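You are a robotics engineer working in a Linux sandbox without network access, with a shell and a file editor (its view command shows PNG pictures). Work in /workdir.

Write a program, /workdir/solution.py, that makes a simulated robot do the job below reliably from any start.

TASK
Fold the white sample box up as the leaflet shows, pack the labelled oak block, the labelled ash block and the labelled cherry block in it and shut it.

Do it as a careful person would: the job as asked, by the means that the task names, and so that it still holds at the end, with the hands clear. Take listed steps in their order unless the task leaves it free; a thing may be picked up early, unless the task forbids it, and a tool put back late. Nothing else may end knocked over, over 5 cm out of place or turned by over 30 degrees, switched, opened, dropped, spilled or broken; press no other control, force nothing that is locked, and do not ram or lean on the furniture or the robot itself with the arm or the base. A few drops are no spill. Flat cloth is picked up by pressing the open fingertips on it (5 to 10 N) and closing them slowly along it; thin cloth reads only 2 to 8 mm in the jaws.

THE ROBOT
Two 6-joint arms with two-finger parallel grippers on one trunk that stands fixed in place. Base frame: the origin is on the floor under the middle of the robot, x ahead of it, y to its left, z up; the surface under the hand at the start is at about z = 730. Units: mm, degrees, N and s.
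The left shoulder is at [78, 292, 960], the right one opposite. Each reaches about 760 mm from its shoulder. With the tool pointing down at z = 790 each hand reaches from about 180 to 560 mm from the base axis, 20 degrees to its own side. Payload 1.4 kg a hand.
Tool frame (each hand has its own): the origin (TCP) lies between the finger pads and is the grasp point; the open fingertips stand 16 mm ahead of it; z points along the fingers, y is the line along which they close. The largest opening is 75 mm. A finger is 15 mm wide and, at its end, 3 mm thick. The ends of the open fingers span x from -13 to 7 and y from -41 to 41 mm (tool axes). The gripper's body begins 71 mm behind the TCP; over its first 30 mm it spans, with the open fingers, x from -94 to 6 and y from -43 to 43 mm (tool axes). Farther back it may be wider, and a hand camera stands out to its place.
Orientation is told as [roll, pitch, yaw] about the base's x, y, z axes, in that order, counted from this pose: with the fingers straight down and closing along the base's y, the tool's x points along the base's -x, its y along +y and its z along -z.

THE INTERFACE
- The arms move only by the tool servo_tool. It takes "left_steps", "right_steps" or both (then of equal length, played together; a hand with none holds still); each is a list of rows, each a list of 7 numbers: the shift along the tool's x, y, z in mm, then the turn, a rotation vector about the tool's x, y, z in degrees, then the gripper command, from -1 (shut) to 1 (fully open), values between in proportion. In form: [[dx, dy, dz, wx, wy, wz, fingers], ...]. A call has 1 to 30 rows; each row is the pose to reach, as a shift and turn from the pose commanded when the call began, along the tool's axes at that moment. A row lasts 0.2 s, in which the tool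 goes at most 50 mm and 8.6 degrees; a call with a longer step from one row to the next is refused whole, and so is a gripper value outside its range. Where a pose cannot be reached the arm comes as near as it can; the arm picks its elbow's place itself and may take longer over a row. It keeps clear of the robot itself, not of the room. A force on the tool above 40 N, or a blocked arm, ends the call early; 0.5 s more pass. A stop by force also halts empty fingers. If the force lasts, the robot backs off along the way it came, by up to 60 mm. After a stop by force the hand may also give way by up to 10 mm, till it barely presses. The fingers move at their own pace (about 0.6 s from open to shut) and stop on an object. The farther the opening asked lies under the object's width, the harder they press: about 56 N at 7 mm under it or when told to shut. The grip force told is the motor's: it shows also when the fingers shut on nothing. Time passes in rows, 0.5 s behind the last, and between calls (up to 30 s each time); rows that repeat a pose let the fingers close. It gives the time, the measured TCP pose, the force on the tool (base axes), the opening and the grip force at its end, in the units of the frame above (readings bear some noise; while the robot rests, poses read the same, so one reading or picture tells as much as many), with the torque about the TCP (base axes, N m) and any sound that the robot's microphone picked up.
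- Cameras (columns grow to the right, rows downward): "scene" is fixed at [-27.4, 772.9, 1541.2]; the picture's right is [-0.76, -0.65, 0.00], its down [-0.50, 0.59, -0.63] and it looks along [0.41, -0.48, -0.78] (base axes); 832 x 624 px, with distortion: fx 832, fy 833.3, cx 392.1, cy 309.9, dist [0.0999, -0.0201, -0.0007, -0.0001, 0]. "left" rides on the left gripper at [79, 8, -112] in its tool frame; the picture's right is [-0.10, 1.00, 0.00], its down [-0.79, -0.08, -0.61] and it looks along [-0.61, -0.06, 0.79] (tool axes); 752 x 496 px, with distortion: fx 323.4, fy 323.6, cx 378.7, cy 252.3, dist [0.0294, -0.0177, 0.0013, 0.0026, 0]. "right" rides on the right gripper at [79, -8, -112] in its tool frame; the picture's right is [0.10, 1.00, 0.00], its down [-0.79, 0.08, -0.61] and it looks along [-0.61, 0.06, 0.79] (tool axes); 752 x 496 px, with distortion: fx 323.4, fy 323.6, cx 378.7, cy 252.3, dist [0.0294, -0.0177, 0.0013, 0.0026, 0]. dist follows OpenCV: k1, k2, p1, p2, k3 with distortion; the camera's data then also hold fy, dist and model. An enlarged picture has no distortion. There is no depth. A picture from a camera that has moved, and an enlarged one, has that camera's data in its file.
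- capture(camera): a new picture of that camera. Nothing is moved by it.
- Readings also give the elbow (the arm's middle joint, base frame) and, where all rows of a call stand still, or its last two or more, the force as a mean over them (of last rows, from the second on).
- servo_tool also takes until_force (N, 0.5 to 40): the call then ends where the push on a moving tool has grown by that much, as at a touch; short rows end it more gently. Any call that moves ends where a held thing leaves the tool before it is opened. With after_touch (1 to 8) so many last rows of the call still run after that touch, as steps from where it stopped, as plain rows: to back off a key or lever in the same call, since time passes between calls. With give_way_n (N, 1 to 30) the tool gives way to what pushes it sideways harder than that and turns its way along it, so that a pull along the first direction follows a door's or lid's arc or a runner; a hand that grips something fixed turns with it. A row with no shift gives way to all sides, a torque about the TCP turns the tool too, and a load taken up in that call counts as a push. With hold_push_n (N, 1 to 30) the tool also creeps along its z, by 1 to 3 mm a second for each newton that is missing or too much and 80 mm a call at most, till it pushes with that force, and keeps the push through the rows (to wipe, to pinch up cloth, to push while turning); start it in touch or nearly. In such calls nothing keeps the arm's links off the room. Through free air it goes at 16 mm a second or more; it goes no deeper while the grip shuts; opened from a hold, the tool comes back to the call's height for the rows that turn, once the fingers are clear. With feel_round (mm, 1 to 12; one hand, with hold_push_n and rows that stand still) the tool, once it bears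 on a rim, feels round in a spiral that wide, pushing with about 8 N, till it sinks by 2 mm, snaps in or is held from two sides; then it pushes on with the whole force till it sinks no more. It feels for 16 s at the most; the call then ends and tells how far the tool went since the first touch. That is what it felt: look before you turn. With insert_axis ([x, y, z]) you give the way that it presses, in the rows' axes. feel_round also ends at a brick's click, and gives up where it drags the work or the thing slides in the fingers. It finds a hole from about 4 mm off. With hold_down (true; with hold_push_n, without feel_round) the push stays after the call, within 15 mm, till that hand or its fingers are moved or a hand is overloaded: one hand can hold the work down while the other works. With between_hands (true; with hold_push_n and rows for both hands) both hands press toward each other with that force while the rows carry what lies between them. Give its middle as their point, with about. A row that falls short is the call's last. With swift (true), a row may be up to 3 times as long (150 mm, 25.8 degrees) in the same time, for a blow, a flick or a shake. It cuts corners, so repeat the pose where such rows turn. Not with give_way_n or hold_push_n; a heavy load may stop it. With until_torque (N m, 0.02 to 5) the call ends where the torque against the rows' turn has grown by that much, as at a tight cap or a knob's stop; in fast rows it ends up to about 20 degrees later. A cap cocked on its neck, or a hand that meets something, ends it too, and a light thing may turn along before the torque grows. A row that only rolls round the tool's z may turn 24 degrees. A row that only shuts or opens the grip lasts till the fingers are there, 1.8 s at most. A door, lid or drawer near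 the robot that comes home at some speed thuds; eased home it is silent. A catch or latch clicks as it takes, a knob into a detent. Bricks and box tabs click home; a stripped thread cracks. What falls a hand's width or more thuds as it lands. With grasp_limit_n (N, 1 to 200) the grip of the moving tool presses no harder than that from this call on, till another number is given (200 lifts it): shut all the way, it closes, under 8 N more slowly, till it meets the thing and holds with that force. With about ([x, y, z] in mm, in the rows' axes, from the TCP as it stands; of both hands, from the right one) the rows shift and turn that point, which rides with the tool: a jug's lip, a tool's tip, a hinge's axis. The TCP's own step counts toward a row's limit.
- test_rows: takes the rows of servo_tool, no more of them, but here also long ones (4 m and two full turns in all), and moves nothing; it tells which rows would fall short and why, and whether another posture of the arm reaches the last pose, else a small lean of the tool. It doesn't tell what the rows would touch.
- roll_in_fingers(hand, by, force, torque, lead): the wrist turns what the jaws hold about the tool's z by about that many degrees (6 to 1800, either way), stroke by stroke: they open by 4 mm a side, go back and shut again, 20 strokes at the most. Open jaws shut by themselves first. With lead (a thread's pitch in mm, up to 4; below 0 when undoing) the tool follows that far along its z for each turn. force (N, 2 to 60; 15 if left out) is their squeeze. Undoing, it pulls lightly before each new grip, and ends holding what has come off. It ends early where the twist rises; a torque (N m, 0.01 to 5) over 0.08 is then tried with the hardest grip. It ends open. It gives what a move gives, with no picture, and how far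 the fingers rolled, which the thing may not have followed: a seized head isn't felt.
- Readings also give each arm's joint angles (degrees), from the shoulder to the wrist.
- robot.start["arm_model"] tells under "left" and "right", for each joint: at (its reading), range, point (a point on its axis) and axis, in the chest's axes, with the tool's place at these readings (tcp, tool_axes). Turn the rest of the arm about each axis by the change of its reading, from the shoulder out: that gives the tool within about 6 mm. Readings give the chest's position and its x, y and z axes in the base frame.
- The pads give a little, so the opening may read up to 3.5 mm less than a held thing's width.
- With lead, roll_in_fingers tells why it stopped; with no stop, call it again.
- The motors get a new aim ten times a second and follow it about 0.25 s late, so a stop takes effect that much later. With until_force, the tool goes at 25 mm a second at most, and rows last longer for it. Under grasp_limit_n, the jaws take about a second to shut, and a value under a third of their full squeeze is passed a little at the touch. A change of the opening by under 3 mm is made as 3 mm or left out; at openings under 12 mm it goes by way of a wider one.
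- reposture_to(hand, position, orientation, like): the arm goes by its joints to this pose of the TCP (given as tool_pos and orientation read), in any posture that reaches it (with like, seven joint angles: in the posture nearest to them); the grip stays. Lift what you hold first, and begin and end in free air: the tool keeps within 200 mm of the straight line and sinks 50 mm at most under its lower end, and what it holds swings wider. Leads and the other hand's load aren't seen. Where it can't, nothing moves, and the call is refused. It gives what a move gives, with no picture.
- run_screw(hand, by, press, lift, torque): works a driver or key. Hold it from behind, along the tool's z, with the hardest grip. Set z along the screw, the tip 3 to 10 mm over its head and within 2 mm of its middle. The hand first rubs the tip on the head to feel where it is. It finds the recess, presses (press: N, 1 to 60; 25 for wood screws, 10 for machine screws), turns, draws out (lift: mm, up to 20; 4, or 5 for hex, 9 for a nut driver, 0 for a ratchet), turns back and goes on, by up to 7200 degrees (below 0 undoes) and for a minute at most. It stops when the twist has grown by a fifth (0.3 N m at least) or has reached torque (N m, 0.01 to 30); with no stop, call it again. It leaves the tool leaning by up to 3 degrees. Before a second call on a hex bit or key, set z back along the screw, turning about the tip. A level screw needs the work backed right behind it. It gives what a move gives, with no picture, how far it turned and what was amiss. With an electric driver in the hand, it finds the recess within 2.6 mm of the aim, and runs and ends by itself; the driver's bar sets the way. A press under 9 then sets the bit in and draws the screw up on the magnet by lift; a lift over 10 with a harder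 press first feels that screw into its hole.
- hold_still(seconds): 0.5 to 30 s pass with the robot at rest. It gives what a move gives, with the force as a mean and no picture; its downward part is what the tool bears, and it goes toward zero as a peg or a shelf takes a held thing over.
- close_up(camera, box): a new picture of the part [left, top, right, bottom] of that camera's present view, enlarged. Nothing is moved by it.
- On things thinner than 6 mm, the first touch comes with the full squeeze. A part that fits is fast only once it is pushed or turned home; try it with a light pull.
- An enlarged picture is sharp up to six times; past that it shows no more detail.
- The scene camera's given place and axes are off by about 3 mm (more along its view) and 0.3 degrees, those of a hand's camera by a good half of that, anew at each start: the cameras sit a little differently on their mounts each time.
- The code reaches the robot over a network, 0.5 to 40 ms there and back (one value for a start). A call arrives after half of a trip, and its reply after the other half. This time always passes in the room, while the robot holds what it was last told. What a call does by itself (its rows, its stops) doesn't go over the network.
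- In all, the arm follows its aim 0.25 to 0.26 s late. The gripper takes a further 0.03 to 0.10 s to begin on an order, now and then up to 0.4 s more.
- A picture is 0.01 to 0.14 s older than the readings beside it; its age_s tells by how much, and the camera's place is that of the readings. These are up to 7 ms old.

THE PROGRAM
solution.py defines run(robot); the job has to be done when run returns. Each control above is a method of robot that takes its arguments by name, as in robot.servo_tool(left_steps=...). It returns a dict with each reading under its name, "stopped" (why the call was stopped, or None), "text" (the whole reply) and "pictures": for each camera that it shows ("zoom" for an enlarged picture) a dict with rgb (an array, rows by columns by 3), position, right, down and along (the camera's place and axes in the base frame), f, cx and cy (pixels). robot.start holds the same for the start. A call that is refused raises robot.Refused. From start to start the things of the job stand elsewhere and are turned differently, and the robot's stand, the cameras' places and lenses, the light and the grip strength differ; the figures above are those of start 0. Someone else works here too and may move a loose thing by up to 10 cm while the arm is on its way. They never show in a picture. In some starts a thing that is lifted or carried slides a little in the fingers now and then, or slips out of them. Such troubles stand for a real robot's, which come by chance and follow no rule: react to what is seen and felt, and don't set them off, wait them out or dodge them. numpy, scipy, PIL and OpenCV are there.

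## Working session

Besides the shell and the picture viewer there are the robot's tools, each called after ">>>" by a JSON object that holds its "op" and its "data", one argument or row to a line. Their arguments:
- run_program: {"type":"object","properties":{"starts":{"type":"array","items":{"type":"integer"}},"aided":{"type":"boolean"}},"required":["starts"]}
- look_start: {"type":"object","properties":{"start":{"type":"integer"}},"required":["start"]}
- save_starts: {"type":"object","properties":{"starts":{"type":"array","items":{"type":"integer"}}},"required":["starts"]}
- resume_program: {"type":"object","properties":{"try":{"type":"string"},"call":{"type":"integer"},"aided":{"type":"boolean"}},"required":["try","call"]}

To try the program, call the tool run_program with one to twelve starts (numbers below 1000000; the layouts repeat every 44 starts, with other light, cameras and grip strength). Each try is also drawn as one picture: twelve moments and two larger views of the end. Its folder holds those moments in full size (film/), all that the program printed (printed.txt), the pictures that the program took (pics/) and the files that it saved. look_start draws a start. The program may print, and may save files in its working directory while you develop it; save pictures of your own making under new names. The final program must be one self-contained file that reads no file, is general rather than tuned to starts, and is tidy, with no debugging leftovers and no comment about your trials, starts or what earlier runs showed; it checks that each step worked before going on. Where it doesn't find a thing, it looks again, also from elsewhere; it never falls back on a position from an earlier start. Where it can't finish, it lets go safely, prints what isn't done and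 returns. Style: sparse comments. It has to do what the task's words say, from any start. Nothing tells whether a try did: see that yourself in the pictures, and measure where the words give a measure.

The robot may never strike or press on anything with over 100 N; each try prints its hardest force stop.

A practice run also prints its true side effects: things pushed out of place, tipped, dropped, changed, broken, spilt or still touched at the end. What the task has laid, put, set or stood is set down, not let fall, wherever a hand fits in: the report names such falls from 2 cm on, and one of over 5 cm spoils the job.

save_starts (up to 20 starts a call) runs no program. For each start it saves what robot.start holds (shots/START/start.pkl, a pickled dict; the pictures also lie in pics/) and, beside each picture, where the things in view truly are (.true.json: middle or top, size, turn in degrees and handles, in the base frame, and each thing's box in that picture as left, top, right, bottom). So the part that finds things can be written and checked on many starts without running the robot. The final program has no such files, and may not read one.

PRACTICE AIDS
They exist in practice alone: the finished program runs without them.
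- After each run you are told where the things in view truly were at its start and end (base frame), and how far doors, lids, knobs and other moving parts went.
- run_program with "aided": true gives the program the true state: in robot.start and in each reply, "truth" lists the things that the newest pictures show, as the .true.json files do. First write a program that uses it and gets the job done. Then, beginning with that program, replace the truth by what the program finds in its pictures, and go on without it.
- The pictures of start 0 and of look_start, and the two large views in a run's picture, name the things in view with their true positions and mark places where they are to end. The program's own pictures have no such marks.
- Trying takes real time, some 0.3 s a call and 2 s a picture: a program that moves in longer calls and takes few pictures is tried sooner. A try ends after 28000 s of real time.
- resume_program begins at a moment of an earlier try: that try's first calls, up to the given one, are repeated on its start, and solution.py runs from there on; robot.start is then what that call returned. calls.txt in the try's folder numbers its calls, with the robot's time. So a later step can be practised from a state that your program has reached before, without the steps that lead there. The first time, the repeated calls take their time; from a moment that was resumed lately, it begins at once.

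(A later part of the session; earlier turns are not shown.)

```bash
cd /workdir; ls; wc -l src/*.py
```

```text
__pycache__
cal0.pkl
exp
layouts.pkl
old
pics
runs
shots
solution.py
src
src_v1
src_v2
src_v3
src_v4
start0
tools
view
   195 src/cell.py
   357 src/core.py
    84 src/dbg.py
    94 src/dev0.py
    39 src/dev1.py
    91 src/find.py
   526 src/fold.py
   195 src/lid.py
    24 src/main.py
    80 src/model.py
   211 src/pack.py
   369 src/place.py
   187 src/plan.py
   327 src/see.py
  2779 total
```

```bash
cd /workdir; cat src/core.py
```

```text
"""Folds the sample box, packs the three blocks in it and shuts it."""
import re
from collections import Counter, namedtuple
from contextlib import suppress
from itertools import product

import cv2
import numpy as np
from scipy.ndimage import map_coordinates
from scipy.spatial.distance import cdist
from scipy.spatial.transform import Rotation

TABLE = 730.0
UP = np.array([0.0, 0.0, 1.0])
NONE = np.zeros(3)


class Trouble(Exception):
    """A step that could not be done."""


class NoWay(Trouble):
    """No clear way was found."""


# ---------------------------------------------------------------- geometry

def vec(*values):
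    return np.array(values, float)


def unit(v):
    return np.asarray(v, float) / np.linalg.norm(v)


def rv(degrees):
    return cv2.Rodrigues(np.radians(np.asarray(degrees, float)))[0]


def turn_of(R):
    w = vec(R[2, 1] - R[1, 2], R[0, 2] - R[2, 0], R[1, 0] - R[0, 1]) / 2
    sine, cosine = np.linalg.norm(w), (np.trace(R) - 1) / 2
    if cosine < -0.99:
        return np.degrees(cv2.Rodrigues(np.ascontiguousarray(R))[0].ravel())
    return np.degrees(w * (np.arctan2(sine, cosine) / sine if sine > 1e-9 else 1.0))


def T(R=np.eye(3), p=NONE):
    M = np.eye(4)
    M[:3, :3] = R
    M[:3, 3] = p
    return M


def inv(M):
    return T(M[:3, :3].T, -M[:3, :3].T @ M[:3, 3])


def apply(M, points):
    return np.asarray(points, float) @ M[:3, :3].T + M[:3, 3]


def about(point, degrees):
    R = rv(degrees)
    return T(R, point - R @ point)


def squared(R):
    U, _, V = np.linalg.svd(R)
    return U @ V


def blend(A, B, share):
    R = A[:3, :3] @ rv(turn_of(A[:3, :3].T @ B[:3, :3]) * share)
    return T(R, A[:3, 3] + (B[:3, 3] - A[:3, 3]) * share)


def gap(A, B):
    return np.linalg.norm(B[:3, 3] - A[:3, 3]), np.linalg.norm(turn_of(A[:3, :3].T @ B[:3, :3]))


def flat_pose(x, y, yaw, z=TABLE):
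    return T(rv([0, 0, yaw]), [x, y, z])


def yaw_of(M):
    return np.degrees(np.arctan2(M[1, 0], M[0, 0]))


def wrap(angle, period=360.0):
    return (angle + period / 2) % period - period / 2


def cos(degrees):
    return np.cos(np.radians(degrees))


def sin(degrees):
    return np.sin(np.radians(degrees))


# ---------------------------------------------------------------- the arms

DOWN = np.diag([-1.0, 1.0, -1.0])
TIP = vec(1.5, 0, 16)
JOINTS = [0, 1, 3, 4, 5, 6]
STIFFNESS = np.radians([80, 80, 80, 10, 10, 10])  # N m per degree
FRICTION = vec(0.25, 1.0, 0.6, 0.5, 0.48, 0.42)  # degrees of lag
GIVE = 0.16  # mm per N that the readings don't show

# A pose of the tool, the force it is to exert at the tool point `at`, and its opening.
Aim = namedtuple('Aim', 'pose force at opening', defaults=(NONE, TIP, None))


def stacked(aims):
    return Aim(*(np.array(column, float) for column in zip(*aims)))


def moved(frame, aim):
    return aim._replace(pose=frame @ aim.pose, force=aim.force @ frame[:3, :3].T)


def lifted(aim, height):
    return aim._replace(pose=T(p=UP * height) @ aim.pose, force=NONE)


def pressing(aim, press, sideways=NONE):
    return aim._replace(pose=T(p=-UP * GIVE * press) @ aim.pose, force=sideways - press * UP)


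def placed(point, R, at=TIP):
    return T(R, np.asarray(point, float) - R @ at)


def leaning(heading, lean):
    """Fingers level with each other, pointing down and by `lean` toward the heading."""
    return rv([0, 0, heading]) @ rv([0, -lean, 0]) @ DOWN


def sole(lean):
    return vec(1.5 + 5.5 * np.clip(lean / 5, -1, 1), 0, 16)


class Kinematics:
    def __init__(self, model, chest):
        self.axes = np.array([unit(a) for a in np.array(model['axis'])[JOINTS]])
        self.points = p = np.array(model['point'])[JOINTS] + chest
        self.zero = np.array(model['at'])[JOINTS]
        self.limits = np.array(model['range'], float)[JOINTS]
        self.tool = T(squared(np.array(model['tool_axes']).T), np.array(model['tcp']) + chest)
        wrist = p[5] + self.axes[5] * ((p[4] - p[5]) @ self.axes[5])
        self.wrist = apply(inv(self.tool), wrist)
        self.lengths = np.linalg.norm([p[2] - p[1], p[3] - p[2], wrist - p[3]], axis=1)
        self.neck = np.linalg.norm((p[1] - p[0])[:2])
        shapes = self.shape(self.pose(self.zero + np.eye(7, 6, -1)))[0]
        self.signs = np.sign(np.diag(shapes[1:] - shapes[0]))
        self.origin = self.zero - self.signs * shapes[0]

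    def chain(self, q):
        """The tool's pose, and each joint's axis and a point on it; q may hold many postures."""
        M, axes, points = np.broadcast_to(np.eye(4), q.shape[:-1] + (4, 4)), [], []
        for axis, point, angle in zip(self.axes, self.points, (q - self.zero).T):
            axes.append(M[..., :3, :3] @ axis)
            points.append(M[..., :3, :3] @ point + M[..., :3, 3])
            K = np.zeros((4, 4))
            K[:3] = np.c_[np.cross(np.eye(3), axis), np.cross(point, axis)]
            M = M @ (np.eye(4) + np.multiply.outer(sin(angle), K) + np.multiply.outer(1 - cos(angle), K @ K))
        return M @ self.tool, np.stack(axes, -2), np.stack(points, -2)

    def pose(self, q):
        return self.chain(q)[0]

    def torques(self, q, force, at):
        M, axes, points = self.chain(q)
        point = (M[..., :3, :3] @ at[..., None])[..., 0] + M[..., :3, 3]
        return (np.cross(axes, point[..., None, :] - points) * force[..., None, :]).sum(-1) / 1000

    def shape(self, poses):
        """For many poses at once: the links' angles, the reach left, and shoulder, elbow and wrist points."""
        upper, fore, hand = self.lengths
        x, z = poses[:, :3, 0], poses[:, :3, 2]
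        wrist = poses[:, :3, :3] @ self.wrist + poses[:, :3, 3]
        heading = np.arctan2(*(wrist - self.points[0])[:, 1::-1].T)
        out = np.c_[np.cos(heading), np.sin(heading), 0 * heading]

        def ray(rise):
            return out * np.cos(rise)[:, None] + UP * np.sin(rise)[:, None]
        shoulder = vec(*self.points[0][:2], self.points[1][2]) + self.neck * out
        pitch = np.arctan2((z * out).sum(1), -z[:, 2]) - np.pi / 2
        knuckle = wrist - hand * ray(pitch)
        d = knuckle - shoulder
        span = np.linalg.norm(d, axis=1)
        rise = np.arctan2(d[:, 2], (d * out).sum(1)) + np.arccos(
            np.clip((upper ** 2 + span ** 2 - fore ** 2) / (2 * upper * span), -1, 1))
        bend = np.arccos(np.clip((span ** 2 - upper ** 2 - fore ** 2) / (2 * upper * fore), -1, 1))
        across = ray(pitch + np.pi / 2)
        sway = np.arcsin(np.clip((z * np.cross(UP, out)).sum(1), -1, 1))
        roll = np.arctan2((np.cross(x, across) * z).sum(1), -(x * across).sum(1))
        angles = np.degrees(np.c_[heading, rise, bend, rise - bend - pitch, sway, roll])
        return angles, upper + fore - span, (shoulder, shoulder + upper * ray(rise), knuckle, wrist, across)

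    def inverse(self, poses):
        """Joint angles for each pose, and the degrees left to the nearest limit."""
        angles, reach, _ = self.shape(poses)
        q = self.origin + self.signs * angles
        slack = np.minimum(q - self.limits[:, 0], self.limits[:, 1] - q).min(1)
        return q, np.minimum(slack, reach / 2 - 1)


class Arm:
    """Plans in true coordinates and makes up for joint offsets, friction and softness."""

    def __init__(self, cell, hand):
        start = cell.robot.start
        self.cell, self.hand = cell, hand
        self.kin = Kinematics(start['arm_model'][hand], vec(0, 0, round(start['chest position'][2])))
        self.offset, self.bias, self.lag = np.zeros(6), vec(0, 0, -0.3, 0, 0, 0), FRICTION.copy()
        self.opening, self.adrift, self.laden = self.read('opening'), False, False
        self.rest, self.brace, self.floor = vec(-15, -5, 95, 70, 90, 0), None, 0.0
        self.mount = inv(self.kin.pose(self.joints())) @ camera_pose(start['pictures'][hand])
        self.restart()

    def read(self, name):
        return self.cell.reply[f'{self.hand}_{name}']

    def joints(self):
        return np.array(self.read('joint angles'))[JOINTS]

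    def read_pose(self):
        roll, pitch, yaw = self.read('orientation')
        return T(rv([0, 0, yaw]) @ rv([0, pitch, 0]) @ rv([roll, 0, 0]) @ DOWN, self.read('tool_pos'))

    def restart(self):
        self.sent, self.q = self.read_pose(), self.joints()
        self.side, self.torque, self.force = np.zeros(6), np.zeros(6), NONE

    def pose(self):
        return self.kin.pose(self.joints() + self.offset)

    def goal(self):
        return self.kin.pose(self.q + self.offset)

    def command(self, q, torque):
        self.side = np.clip(self.side + (q - self.q) / 0.05, -1, 1)
        self.q, self.torque = q, torque
        row = {self: (self.kin.pose(q + self.bias + self.lag * self.side + torque / STIFFNESS), self.opening)}
        if self.brace:
            arm, hold = self.brace
            row.update(arm.command(arm.q, arm.kin.torques(arm.q, hold.force - self.force * (0.5, 0.5, 0), hold.at)))
        return row

    def solve(self, pose):
        (q,), (slack,) = self.kin.inverse(pose[None])
        if slack < -4:
            raise Trouble('a pose is out of the %s arm\'s reach' % self.hand)
        return q - self.offset

    def row(self, aim):
        q, self.force = self.solve(aim.pose), aim.force
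        return self.command(q, self.kin.torques(q, aim.force, aim.at))

    def move(self, *aims, step=30.0, turn=6.0, hold=0, ease=False, **options):
        """Goes through the aims in straight lines."""
        rows = []
        for aim in aims:
            self.solve(aim.pose)
        for aim in aims:
            A, B, torque, force = self.goal() @ T(p=aim.at), aim.pose @ T(p=aim.at), self.torque, self.force
            change = np.abs(self.kin.torques(self.q, aim.force, aim.at) - torque).max()
            count = int(np.ceil(max(*np.divide(gap(A, B), (step, turn)), change / 0.7, 1.0) - 0.01))
            self.opening = self.opening if aim.opening is None else aim.opening
            shares = np.arange(1, count + 1) / count
            if ease and aim is aims[-1]:
                shares = np.r_[shares[:-1], 1 - vec(0.45, 0.15, 0.03, 0) / count]
            for share in shares:
                q = self.kin.inverse((blend(A, B, share) @ T(p=-aim.at))[None])[0][0] - self.offset
                self.force = force + share * (aim.force - force)
                rows.append(self.command(q, torque + share * (self.kin.torques(q, aim.force, aim.at) - torque)))
        self.send(rows + rows[-1:] * hold, **options)

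    def follow(self, aims, limit=8.0, gain=0.7, **options):
        """Goes from aim to aim against a load, adding what force it takes to stay on the way."""
        extra = NONE
        for aim in aims:
            self.move(aim._replace(force=aim.force + extra), **options)
            SPY.watch and told(SPY.watch, 'step %s' % (aim.force + extra).round(1), True)  #D
            levers = self.kin.torques(self.q, np.eye(3), aim.at)
            give = levers / STIFFNESS @ levers.T * np.radians(1000) + GIVE * np.eye(3)
            extra = extra + gain * np.linalg.solve(give, apply(aim.pose, aim.at) - apply(self.pose(), aim.at))
            extra = extra * min(1, limit / np.linalg.norm(extra))

    def swing(self, *stops, pace=7.0):
        rows = []
        for q in stops:
            start = self.q
            count = int(np.ceil(max(np.abs((q - start) / [0.8, 0.8, 1, 1, 1, 1.2]).max() / pace, 1)))
            rows += [self.command(start + (q - start) * (i + 1) / count, np.zeros(6)) for i in range(count)]
        self.send(rows, grasp_limit_n=200)

    def grip(self, opening, hold=0, **options):
        self.opening = opening
        self.send([self.command(self.q, self.torque)] * (1 + hold), **options)

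    def settle(self, within=1.5):
        """In free air, corrects what the readings say is left of the way."""
        for _ in range(2):
            shift, turn = gap(self.pose() @ T(p=TIP), self.goal() @ T(p=TIP))
            if shift < within and turn < 0.4 * within:
                return
            error = np.clip(self.q - self.joints(), -1.2, 1.2)
            before = self.bias + self.lag * self.side
            self.side = np.where(np.abs(error) > 0.25, np.sign(error), self.side)
            self.bias = np.clip(self.bias + 0.5 * error, -1.2, 1.2)
            after = self.bias + self.lag * self.side
            self.send([{self: (self.kin.pose(self.q + before + (after - before) * share), self.opening)}
                       for share in (0.55, 0.8, 0.93, 1.0)])

    def send(self, rows, **options):
        """Each row tells the pose to command and the opening, for this arm and for one that braces it."""
        arms, again, stride = list(rows[0]), 0, 49.0
        while rows:
            steps, last = [], {arm: arm.sent for arm in arms}
            for row in rows:
                count = int(max(max(np.divide(gap(last[arm], row[arm][0]), (stride, 8.4))) for arm in arms)) + 1
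                steps += [{arm: (blend(last[arm], row[arm][0], (i + 1) / count), row[arm][1]) for arm in arms}
                          for i in range(count)]
                last = {arm: row[arm][0] for arm in arms}
            tables, rows = {}, steps[30:]
            for arm in arms:
                back, table = inv(arm.sent), tables.setdefault(arm.hand + '_steps', [])
                for arm.sent, opening in (step[arm] for step in steps[:30]):
                    D = back @ arm.sent
                    table.append([float(x) for x in (*D[:3, 3], *turn_of(D[:3, :3]), np.clip(opening / 37.5 - 1, -1, 1))])
            reply = self.cell.order('servo_tool', **tables, **options)
            short = [float(mm) + 4 * float(degrees)
                     for mm, degrees in re.findall(r'short by ([\d.]+) mm and ([\d.]+) degrees', reply['text'])]
            for arm in arms:
                arm.adrift |= bool(short or reply['stopped'])
            # A pad that merely comes off the card stops the call too; the push is then built up again gently.
            parted = re.search(r'row (\d+).*left the tool', reply['stopped'] or '')
            if parted and not self.laden and again < 4:
                rows, again, stride = steps[max(int(parted.group(1)) - 2, 0):], again + 1, 10.0
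                for arm in arms:
                    arm.sent = arm.read_pose()
            elif reply['stopped'] or max(short, default=0) > 12 or 'would meet' in reply['text']:
                for arm in arms:
                    arm.restart()
                raise Trouble('the %s arm was stopped' % self.hand)

    def anchor(self):
        """In free air after a stop: commands a known pose, from which the rows count again."""
        R = self.sent[:3, :3] @ DOWN
        angles = np.degrees([np.arctan2(R[2, 1], R[2, 2]), -np.arcsin(R[2, 0]), np.arctan2(R[1, 0], R[0, 0])])
        with suppress(self.cell.robot.Refused):
            self.cell.order('reposture_to', hand=self.hand, position=self.sent[:3, 3].tolist(), orientation=angles.tolist(),
                            like=list(self.read('joint angles')))
            self.adrift = False
```

```bash
cd /workdir; cat src/place.py
```

```text
# ---------------------------------------------------------------- placing and holding the box

Choice = namedtuple('Choice', 'score work holds')
HOLD_WIDTH = 30.0


class Work:
    """One way for one hand to do a job on the box. Its aims are in box axes."""
    cost = 0.0

    def __init__(self, cell, arm, *manner):
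        self.cell, self.arm, self.fix, self.key = cell, arm, np.eye(4), (type(self), arm, *manner)

    def strain(self, spots):
        """What it costs to have the box held at these spots."""
        return 0.0

    def perform(self, hold=None):
        """Runs the work; with a hold, the other hand presses the box down meanwhile."""
        cell, holder = self.cell, Work(self.cell, self.cell.other(self.arm))
        if hold is None:
            self.come()
            return self.run()
        bring_both(cell, self.arm, moved(cell.box, self.outline()[0]), moved(cell.box, lifted(hold, 25)))
        glance(cell, holder.arm)
        holder.touch(hold, -hold.force[2])
        holder.go(pressing(hold, -hold.force[2]))
        self.sight()
        self.arm.brace = holder.arm, moved(cell.box, pressing(hold, -hold.force[2]))
        self.run()
        self.arm.brace = None
        holder.step_off(hold, 30)

    def frame(self):
        return T(p=UP * self.arm.floor) @ self.cell.box @ self.fix

    def go(self, *aims, **options):
        self.arm.move(*[moved(self.frame(), aim) for aim in aims], **options)

    def row(self, aim):
        self.arm.opening = aim.opening
        return self.arm.row(moved(self.frame(), aim))

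    def follow(self, *aims):
        self.arm.follow([moved(self.frame(), aim) for aim in aims], step=8)

    def come(self):
        bring(self.cell, self.arm, *[moved(self.cell.box, aim) for aim in self.outline()])
        glance(self.cell, self.arm)

    def sight(self):
        """Corrects this hand's aims by what its camera sees while the other hand has the box."""
        box = self.cell.box
        with suppress(Trouble):
            glance(self.cell, self.arm)
        self.fix, self.cell.box = inv(box) @ self.cell.box, box

    def blame(self):
        """What it costs that this way, or ways like it, have failed."""
        return sum(6 * count * np.mean([a == b for a, b in zip(key, self.key)]) ** 3
                   for key, count in self.cell.failures.items() if key[:2] == self.key[:2])

    def stand(self, aim, press, sideways=NONE):
        self.go(lifted(aim, 8), step=15, ease=True)
        self.arm.settle()
        self.go(lifted(aim, 0), *(pressing(aim, n) for n in (2, 4, 8) if n < press), pressing(aim, press, sideways), step=3)

    def touch(self, aim, press=7.0):
        """Stands on the aim, and learns from what is felt how this arm's heights are off."""
        self.stand(aim, press)
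        error = self.where(aim.at)[2] - apply(pressing(aim, press).pose, aim.at)[2]
        self.arm.floor = np.clip(self.arm.floor + np.clip(error, -6, 6), -9, 9)
        note('   touch', self.arm.hand, round(error, 1), round(self.arm.floor, 1))  #D

    def step_off(self, aim, height):
        self.go(pressing(aim, 3), lifted(aim, 4), lifted(aim, height), step=15)

    def where(self, at):
        return apply(inv(self.frame()) @ self.arm.pose(), at)


def footholds(spots, opening, leans=(-15, 0, 15, 25, 35, 42)):
    return [Aim(placed((*spot, CARD), leaning(heading, lean), sole(lean)), NONE, sole(lean), opening)
            for spot in spots for heading in range(-180, 180, 15) for lean in leans]


def capped(margin):
    return np.minimum(margin, 25) + 0.05 * margin


class Holds:
    """The aims at which the other hand may press on the box while the work is at these points of its outline."""

    def __init__(self, aims, press, during=slice(None), card=None, lead=102.0):
        self.aims, self.press, self.during, self.card, self.lead = aims, press, during, card, lead
        self.stack = stacked([pressing(aim, 1.0) for aim in aims])
        self.spots = np.array([apply(aim.pose, aim.at) for aim in aims])

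    def reachable(self, cell, box, arm):
        aims = moved(box, self.stack._replace(force=self.stack.force * self.press))
        near = np.flatnonzero(arm.kin.inverse(aims.pose)[1] > 0)
        aims = Aim(*(column[near] for column in aims))
        press = self.press * np.minimum(1, self.lead / loaded(cell, arm, aims)[2])
        margin, led, _ = loaded(cell, arm, aims._replace(force=aims.force * press[:, None] / self.press))
        cost = 5 * np.arccos(-aims.pose[:, 2, 2].clip(-1, 1)) + self.press / 30 * (self.press - press)
        good = np.flatnonzero(margin > 0)
        return near[good], margin[good], cost[good], press[good], balls(arm, aims.pose[good], aims.opening[good]), led[good]

    def best(self, reachable, work, own, ahead, card, ceiling, floor):
        index, margin, cost, press, centres, led = reachable
        best, own, ahead = (floor, None), own[self.during], ahead[self.during]
        if not len(index):
            return best
        margin = np.minimum(margin, between(centres, own) - 8)
        cost = cost + (work.strain(self.spots[index]) if self.card is None else 0)
        for i in np.argsort(cost - capped(margin))[:60]:
            if min(ceiling, capped(margin[i]) - cost[i]) <= best[0]:
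                break
            m = min(margin[i], 2 * apart(centres[i:i + 1], card)[0],
                    between(np.array([led[i], centres[i], centres[i] + 28 * UP]), np.r_[own, ahead]).min() - 4)
            if min(ceiling, capped(m) - cost[i]) > best[0]:
                best = min(ceiling, capped(m) - cost[i]), self.aims[index[i]]._replace(force=-UP * press[i])
        return best


def standing_on(spots, press):
    return Holds(footholds(spots, HOLD_WIDTH), press)


class Job:
    """The ways of doing one job, and what the other hand has to do meanwhile."""

    def __init__(self, cell, works, moving=(), sweep=(), *holds):
        self.cell, self.works, self.holds = cell, works, holds
        self.outlines = {arm: stacked([aim for work in works if work.arm is arm for aim in work.outline()])
                         for arm in {work.arm for work in works}}
        self.still = card_points(cell.angles, [name for name in PANELS if name not in moving])
        self.swept = np.concatenate([self.still] + [card_points({**cell.angles, **angles}, moving) for angles in sweep])

    def rate_works(self, box):
        rated = []
        for arm, outline in self.outlines.items():
            works = [work for work in self.works if work.arm is arm]
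            aims = moved(box, outline)
            margin, led, lead = loaded(self.cell, arm, aims)
            centres = balls(arm, aims.pose, aims.opening)
            margin = np.minimum(margin, (125 - lead) / 2).reshape(len(works), -1).min(1)
            for work, m, own, ahead in zip(works, margin, np.split(centres, len(works)), np.split(led, len(works))):
                if m > 0:
                    m = min(m, 3 * apart(own, apply(box, self.still)).min() + 10)
                rated.append((capped(m) - work.cost - work.blame(), work, own, ahead))
        return sorted(rated, key=lambda item: -item[0])

    def rate(self, box, only=None):
        best, reachable = Choice(-99.0, None, ()), {}
        for score, work, own, ahead in self.rate_works(box)[:16]:
            if score <= best.score or only not in (None, work):
                continue
            other, chosen = self.cell.other(work.arm), []
            for holds in self.holds:
                if (holds, other) not in reachable:
                    reachable[holds, other] = holds.reachable(self.cell, box, other)
                card = apply(box, self.swept if holds.card is None else holds.card)
                score, hold = holds.best(reachable[holds, other], work, own, ahead, card, score, best.score)
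                if hold is None:
                    break
                chosen.append(hold)
            else:
                best = Choice(score, work, chosen)
        return best


class Both:
    """A job that is to be done where the next one has room too."""

    def __init__(self, first, second):
        self.first, self.second = first, second

    def rate(self, box):
        choice = self.first.rate(box)
        return choice if choice.score < -10 else choice._replace(score=min(choice.score, self.second.rate(box).score))


def fits(cell, box, points):
    """By how much the box at that place clears the leaflet and the board, and stays on the table."""
    points = apply(box, points)
    margins = [outside(apply(inv(frame), points), low, high).min() for frame, low, high in cell.obstacles.values()]
    return min(margins + [apply(box, (0, 50, 0))[0] - cell.table_edge - 50])


def better_place(cell, job, least):
    """The nearest place for the box where the job has room to spare."""
    points = card_points(cell.angles, above=-9)[:-1:3]
    here = vec(*cell.box[:2, 3], yaw_of(cell.box))
    yaws = range(-36, 37, 9) if standing(cell) else here[2:]
    grid = np.array([(x, y, yaw) for x in range(330, 520, 15) for y in range(0, 300, 25) for yaw in yaws], float)
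    grid = grid[np.argsort(np.linalg.norm((grid - here) * (1, 0.6, 2.2), axis=1))]
    best, tried = (least, None), []
    for place in grid:
        box = flat_pose(*place)
        margin = fits(cell, box, points)
        if margin < 12 or any(np.abs((place - p) / (16, 26, 10)).max() < 1 and s < -25 for p, s in tried):
            continue
        if min(fits(cell, blend(cell.box, box, share), points) for share in (0.33, 0.67)) < min(6, fits(cell, cell.box, points) - 3):
            continue
        score = job.rate(box).score
        tried.append((place, score))
        score = min(score, 1.3 * margin)
        if score > best[0]:
            best = (score, box)
        if best[1] is not None and best[0] > 21 - len(tried) / 12 or len(tried) > 200:
            break
    note('   searched', len(tried), round(best[0]), best[1] is not None and (best[1][:2, 3], round(yaw_of(best[1]))))  #D
    return best[1]


def standing(cell):
    return [name for name in ('side+', 'side-') if cell.angles[name] > 50]


def best_on_way(cell, job, goal):
    """Of the job's ways, the one with most room while the box goes to the goal."""
    scores = {}
    for share in (0, 0.5, 1):
        for score, work, *_ in job.rate_works(blend(cell.box, goal, share)):
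            scores[work] = min(score, scores.get(work, 99))
    return max(scores.items(), key=lambda item: item[1])


class Wall(Work):
    """Grasps a side wall from above, and leaves it as upright as it will stay."""

    def __init__(self, cell, arm, name, along, flip, lean):
        super().__init__(cell, arm, along, flip, lean)
        self.name, self.side, self.cost = name, np.sign(PANELS[name][1][0]), abs(lean) / 8 + abs(along) / 20
        self.grasp = placed((self.side * 96.5, along, 26 if cell.locked else 19), leaning(90 * flip, lean), sole(lean))

    @classmethod
    def ways(cls, cell, name, leans):
        return [cls(cell, arm, name, along, flip, lean)
                for arm in cell.arms.values() for along in (-35, 0, 35) for flip in (1, -1) for lean in leans]

    def aim(self, angle=90.0, opening=1.0):
        return Aim(about(vec(self.side * 96.5, 0, 1.5), (0, self.side * (90 - angle), 0)) @ self.grasp, NONE, NONE, opening)

    def astride(self, height):
        splay = 47 * cos(self.cell.angles[self.name])
        opening = abs(splay) + (28 if self.cell.locked else 36)
        return moved(T(p=(self.side * splay / 2, 0, height)), self.aim(90, opening))

    def outline(self):
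        return [self.astride(55), self.astride(0)]

    def take(self):
        self.go(self.astride(36), self.astride(0), step=15, ease=True)
        self.go(self.aim(90, 14), hold=1, grasp_limit_n=200)
        self.arm.grip(0.0, grasp_limit_n=45)
        told(self, 'wall')  #D
        if self.arm.read('opening') > 8:
            raise Trouble('the jaws have not closed on the wall')

    def leave(self):
        angle = 90 if self.cell.locked else 96
        self.go(self.aim(angle), hold=1)
        self.go(self.aim(angle, 28), hold=1)
        self.go(lifted(self.aim(90, 28), 60), step=15)

    def run(self):
        self.take()
        self.leave()


def carry(cell, goal):
    """Takes the box by a standing side and slides it to the goal, or as far toward it as a hand can."""
    jobs = [Job(cell, Wall.ways(cell, name, (-30, -15, 0, 15, 30)), family(name)) for name in standing(cell)]
    for share in (1.0, 0.6, 0.3):
        end = blend(cell.box, goal, share)
        wall, score = max((best_on_way(cell, job, end) for job in jobs), key=lambda option: option[1])
        if score > 2:
            break
    else:
        return slide(cell, goal)
    note('  carry', wall.arm.hand, wall.name, wall.key[2:], round(score), share)  #D
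    park(cell, cell.other(wall.arm))
    wall.come()
    wall.take()
    cell.box = end
    wall.go(wall.aim(), step=15, turn=4, ease=True)
    wall.arm.settle()
    wall.leave()


class Slide(Work):
    """Shifts the box under two fingertips, which can't turn it."""
    PRESS = 8.0

    def __init__(self, cell, arm, hold):
        super().__init__(cell, arm)
        self.hold, self.cost = hold, 20 + 20 * hold.pose[2, 2]

    def outline(self):
        return [lifted(self.hold, 30), pressing(self.hold, self.PRESS)]


def slide(cell, goal):
    way = goal[:3, 3] - cell.box[:3, 3]
    end, holds = T(p=1.15 * way) @ cell.box, footholds([(0, 0), (0, 40), (0, -30)], 70, (0, 15, 25, 35))
    hand, score = best_on_way(cell, Job(cell, [Slide(cell, arm, hold) for arm in cell.arms.values() for hold in holds]), end)
    note('  slide', hand.arm.hand, round(score))  #D
    if score < -3:
        raise Trouble('the box is out of reach')
    park(cell, cell.other(hand.arm))
    hand.come()
    hand.stand(hand.hold, hand.PRESS)
    cell.box = end
    hand.go(pressing(hand.hold, hand.PRESS, 2.8 * way / max(np.linalg.norm(way), 6) @ end[:3, :3]), step=12, hold=1)
    hand.step_off(hand.hold, 60)
    cell.box = T(p=-0.15 * way) @ end


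def let_go(cell):
    for arm in cell.arms.values():
        arm.brace, arm.laden = None, False
    for arm in sorted(cell.arms.values(), key=lambda arm: np.linalg.norm(arm.force)):
        if apply(arm.pose(), TIP)[2] < TABLE + 60 or apart(balls(arm, arm.pose()[None], arm.opening), cell.card()) < 5:
            with suppress(Trouble):
                arm.move(Aim(arm.pose()))
            with suppress(Trouble):
                arm.grip(75.0, hold=1, grasp_limit_n=200)
            with suppress(Trouble):
                retreat(cell, arm, 70)


def attempt(cell, action, *worked):
    """Whether the action ran through; lets go if not, and looks at what has come of it."""
    try:
        action()
        through = True
    except Trouble as trouble:
        note('TROUBLE', trouble); peek(cell)  #D
        let_go(cell)
        through = False
    check(cell, *worked)
    return through


def arrange(cell, job, least=8.0):
    """How to do the job; the box is slid elsewhere first if the arms have too little room."""
    for _ in range(5):
        choice = job.rate(cell.box)
        goal = None if choice.score >= least else better_place(cell, job, choice.score + 3)
        if goal is None:
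            break
        attempt(cell, lambda: (carry if standing(cell) else slide)(cell, goal), *standing(cell))
        least -= 1.5
    else:
        choice = job.rate(cell.box)
    if choice.score < -4 - 6 * cell.failures.total():
        raise Trouble('the arms have no room at the box')
    cell.chosen = choice.work.key
    tell(cell, choice)  #D
    return choice


def perform(cell, job, worked, least=4.0):
    checkpoint(cell)  #D
    _, work, holds = arrange(cell, job, least)
    return attempt(cell, lambda: work.perform(*holds), *worked)
```

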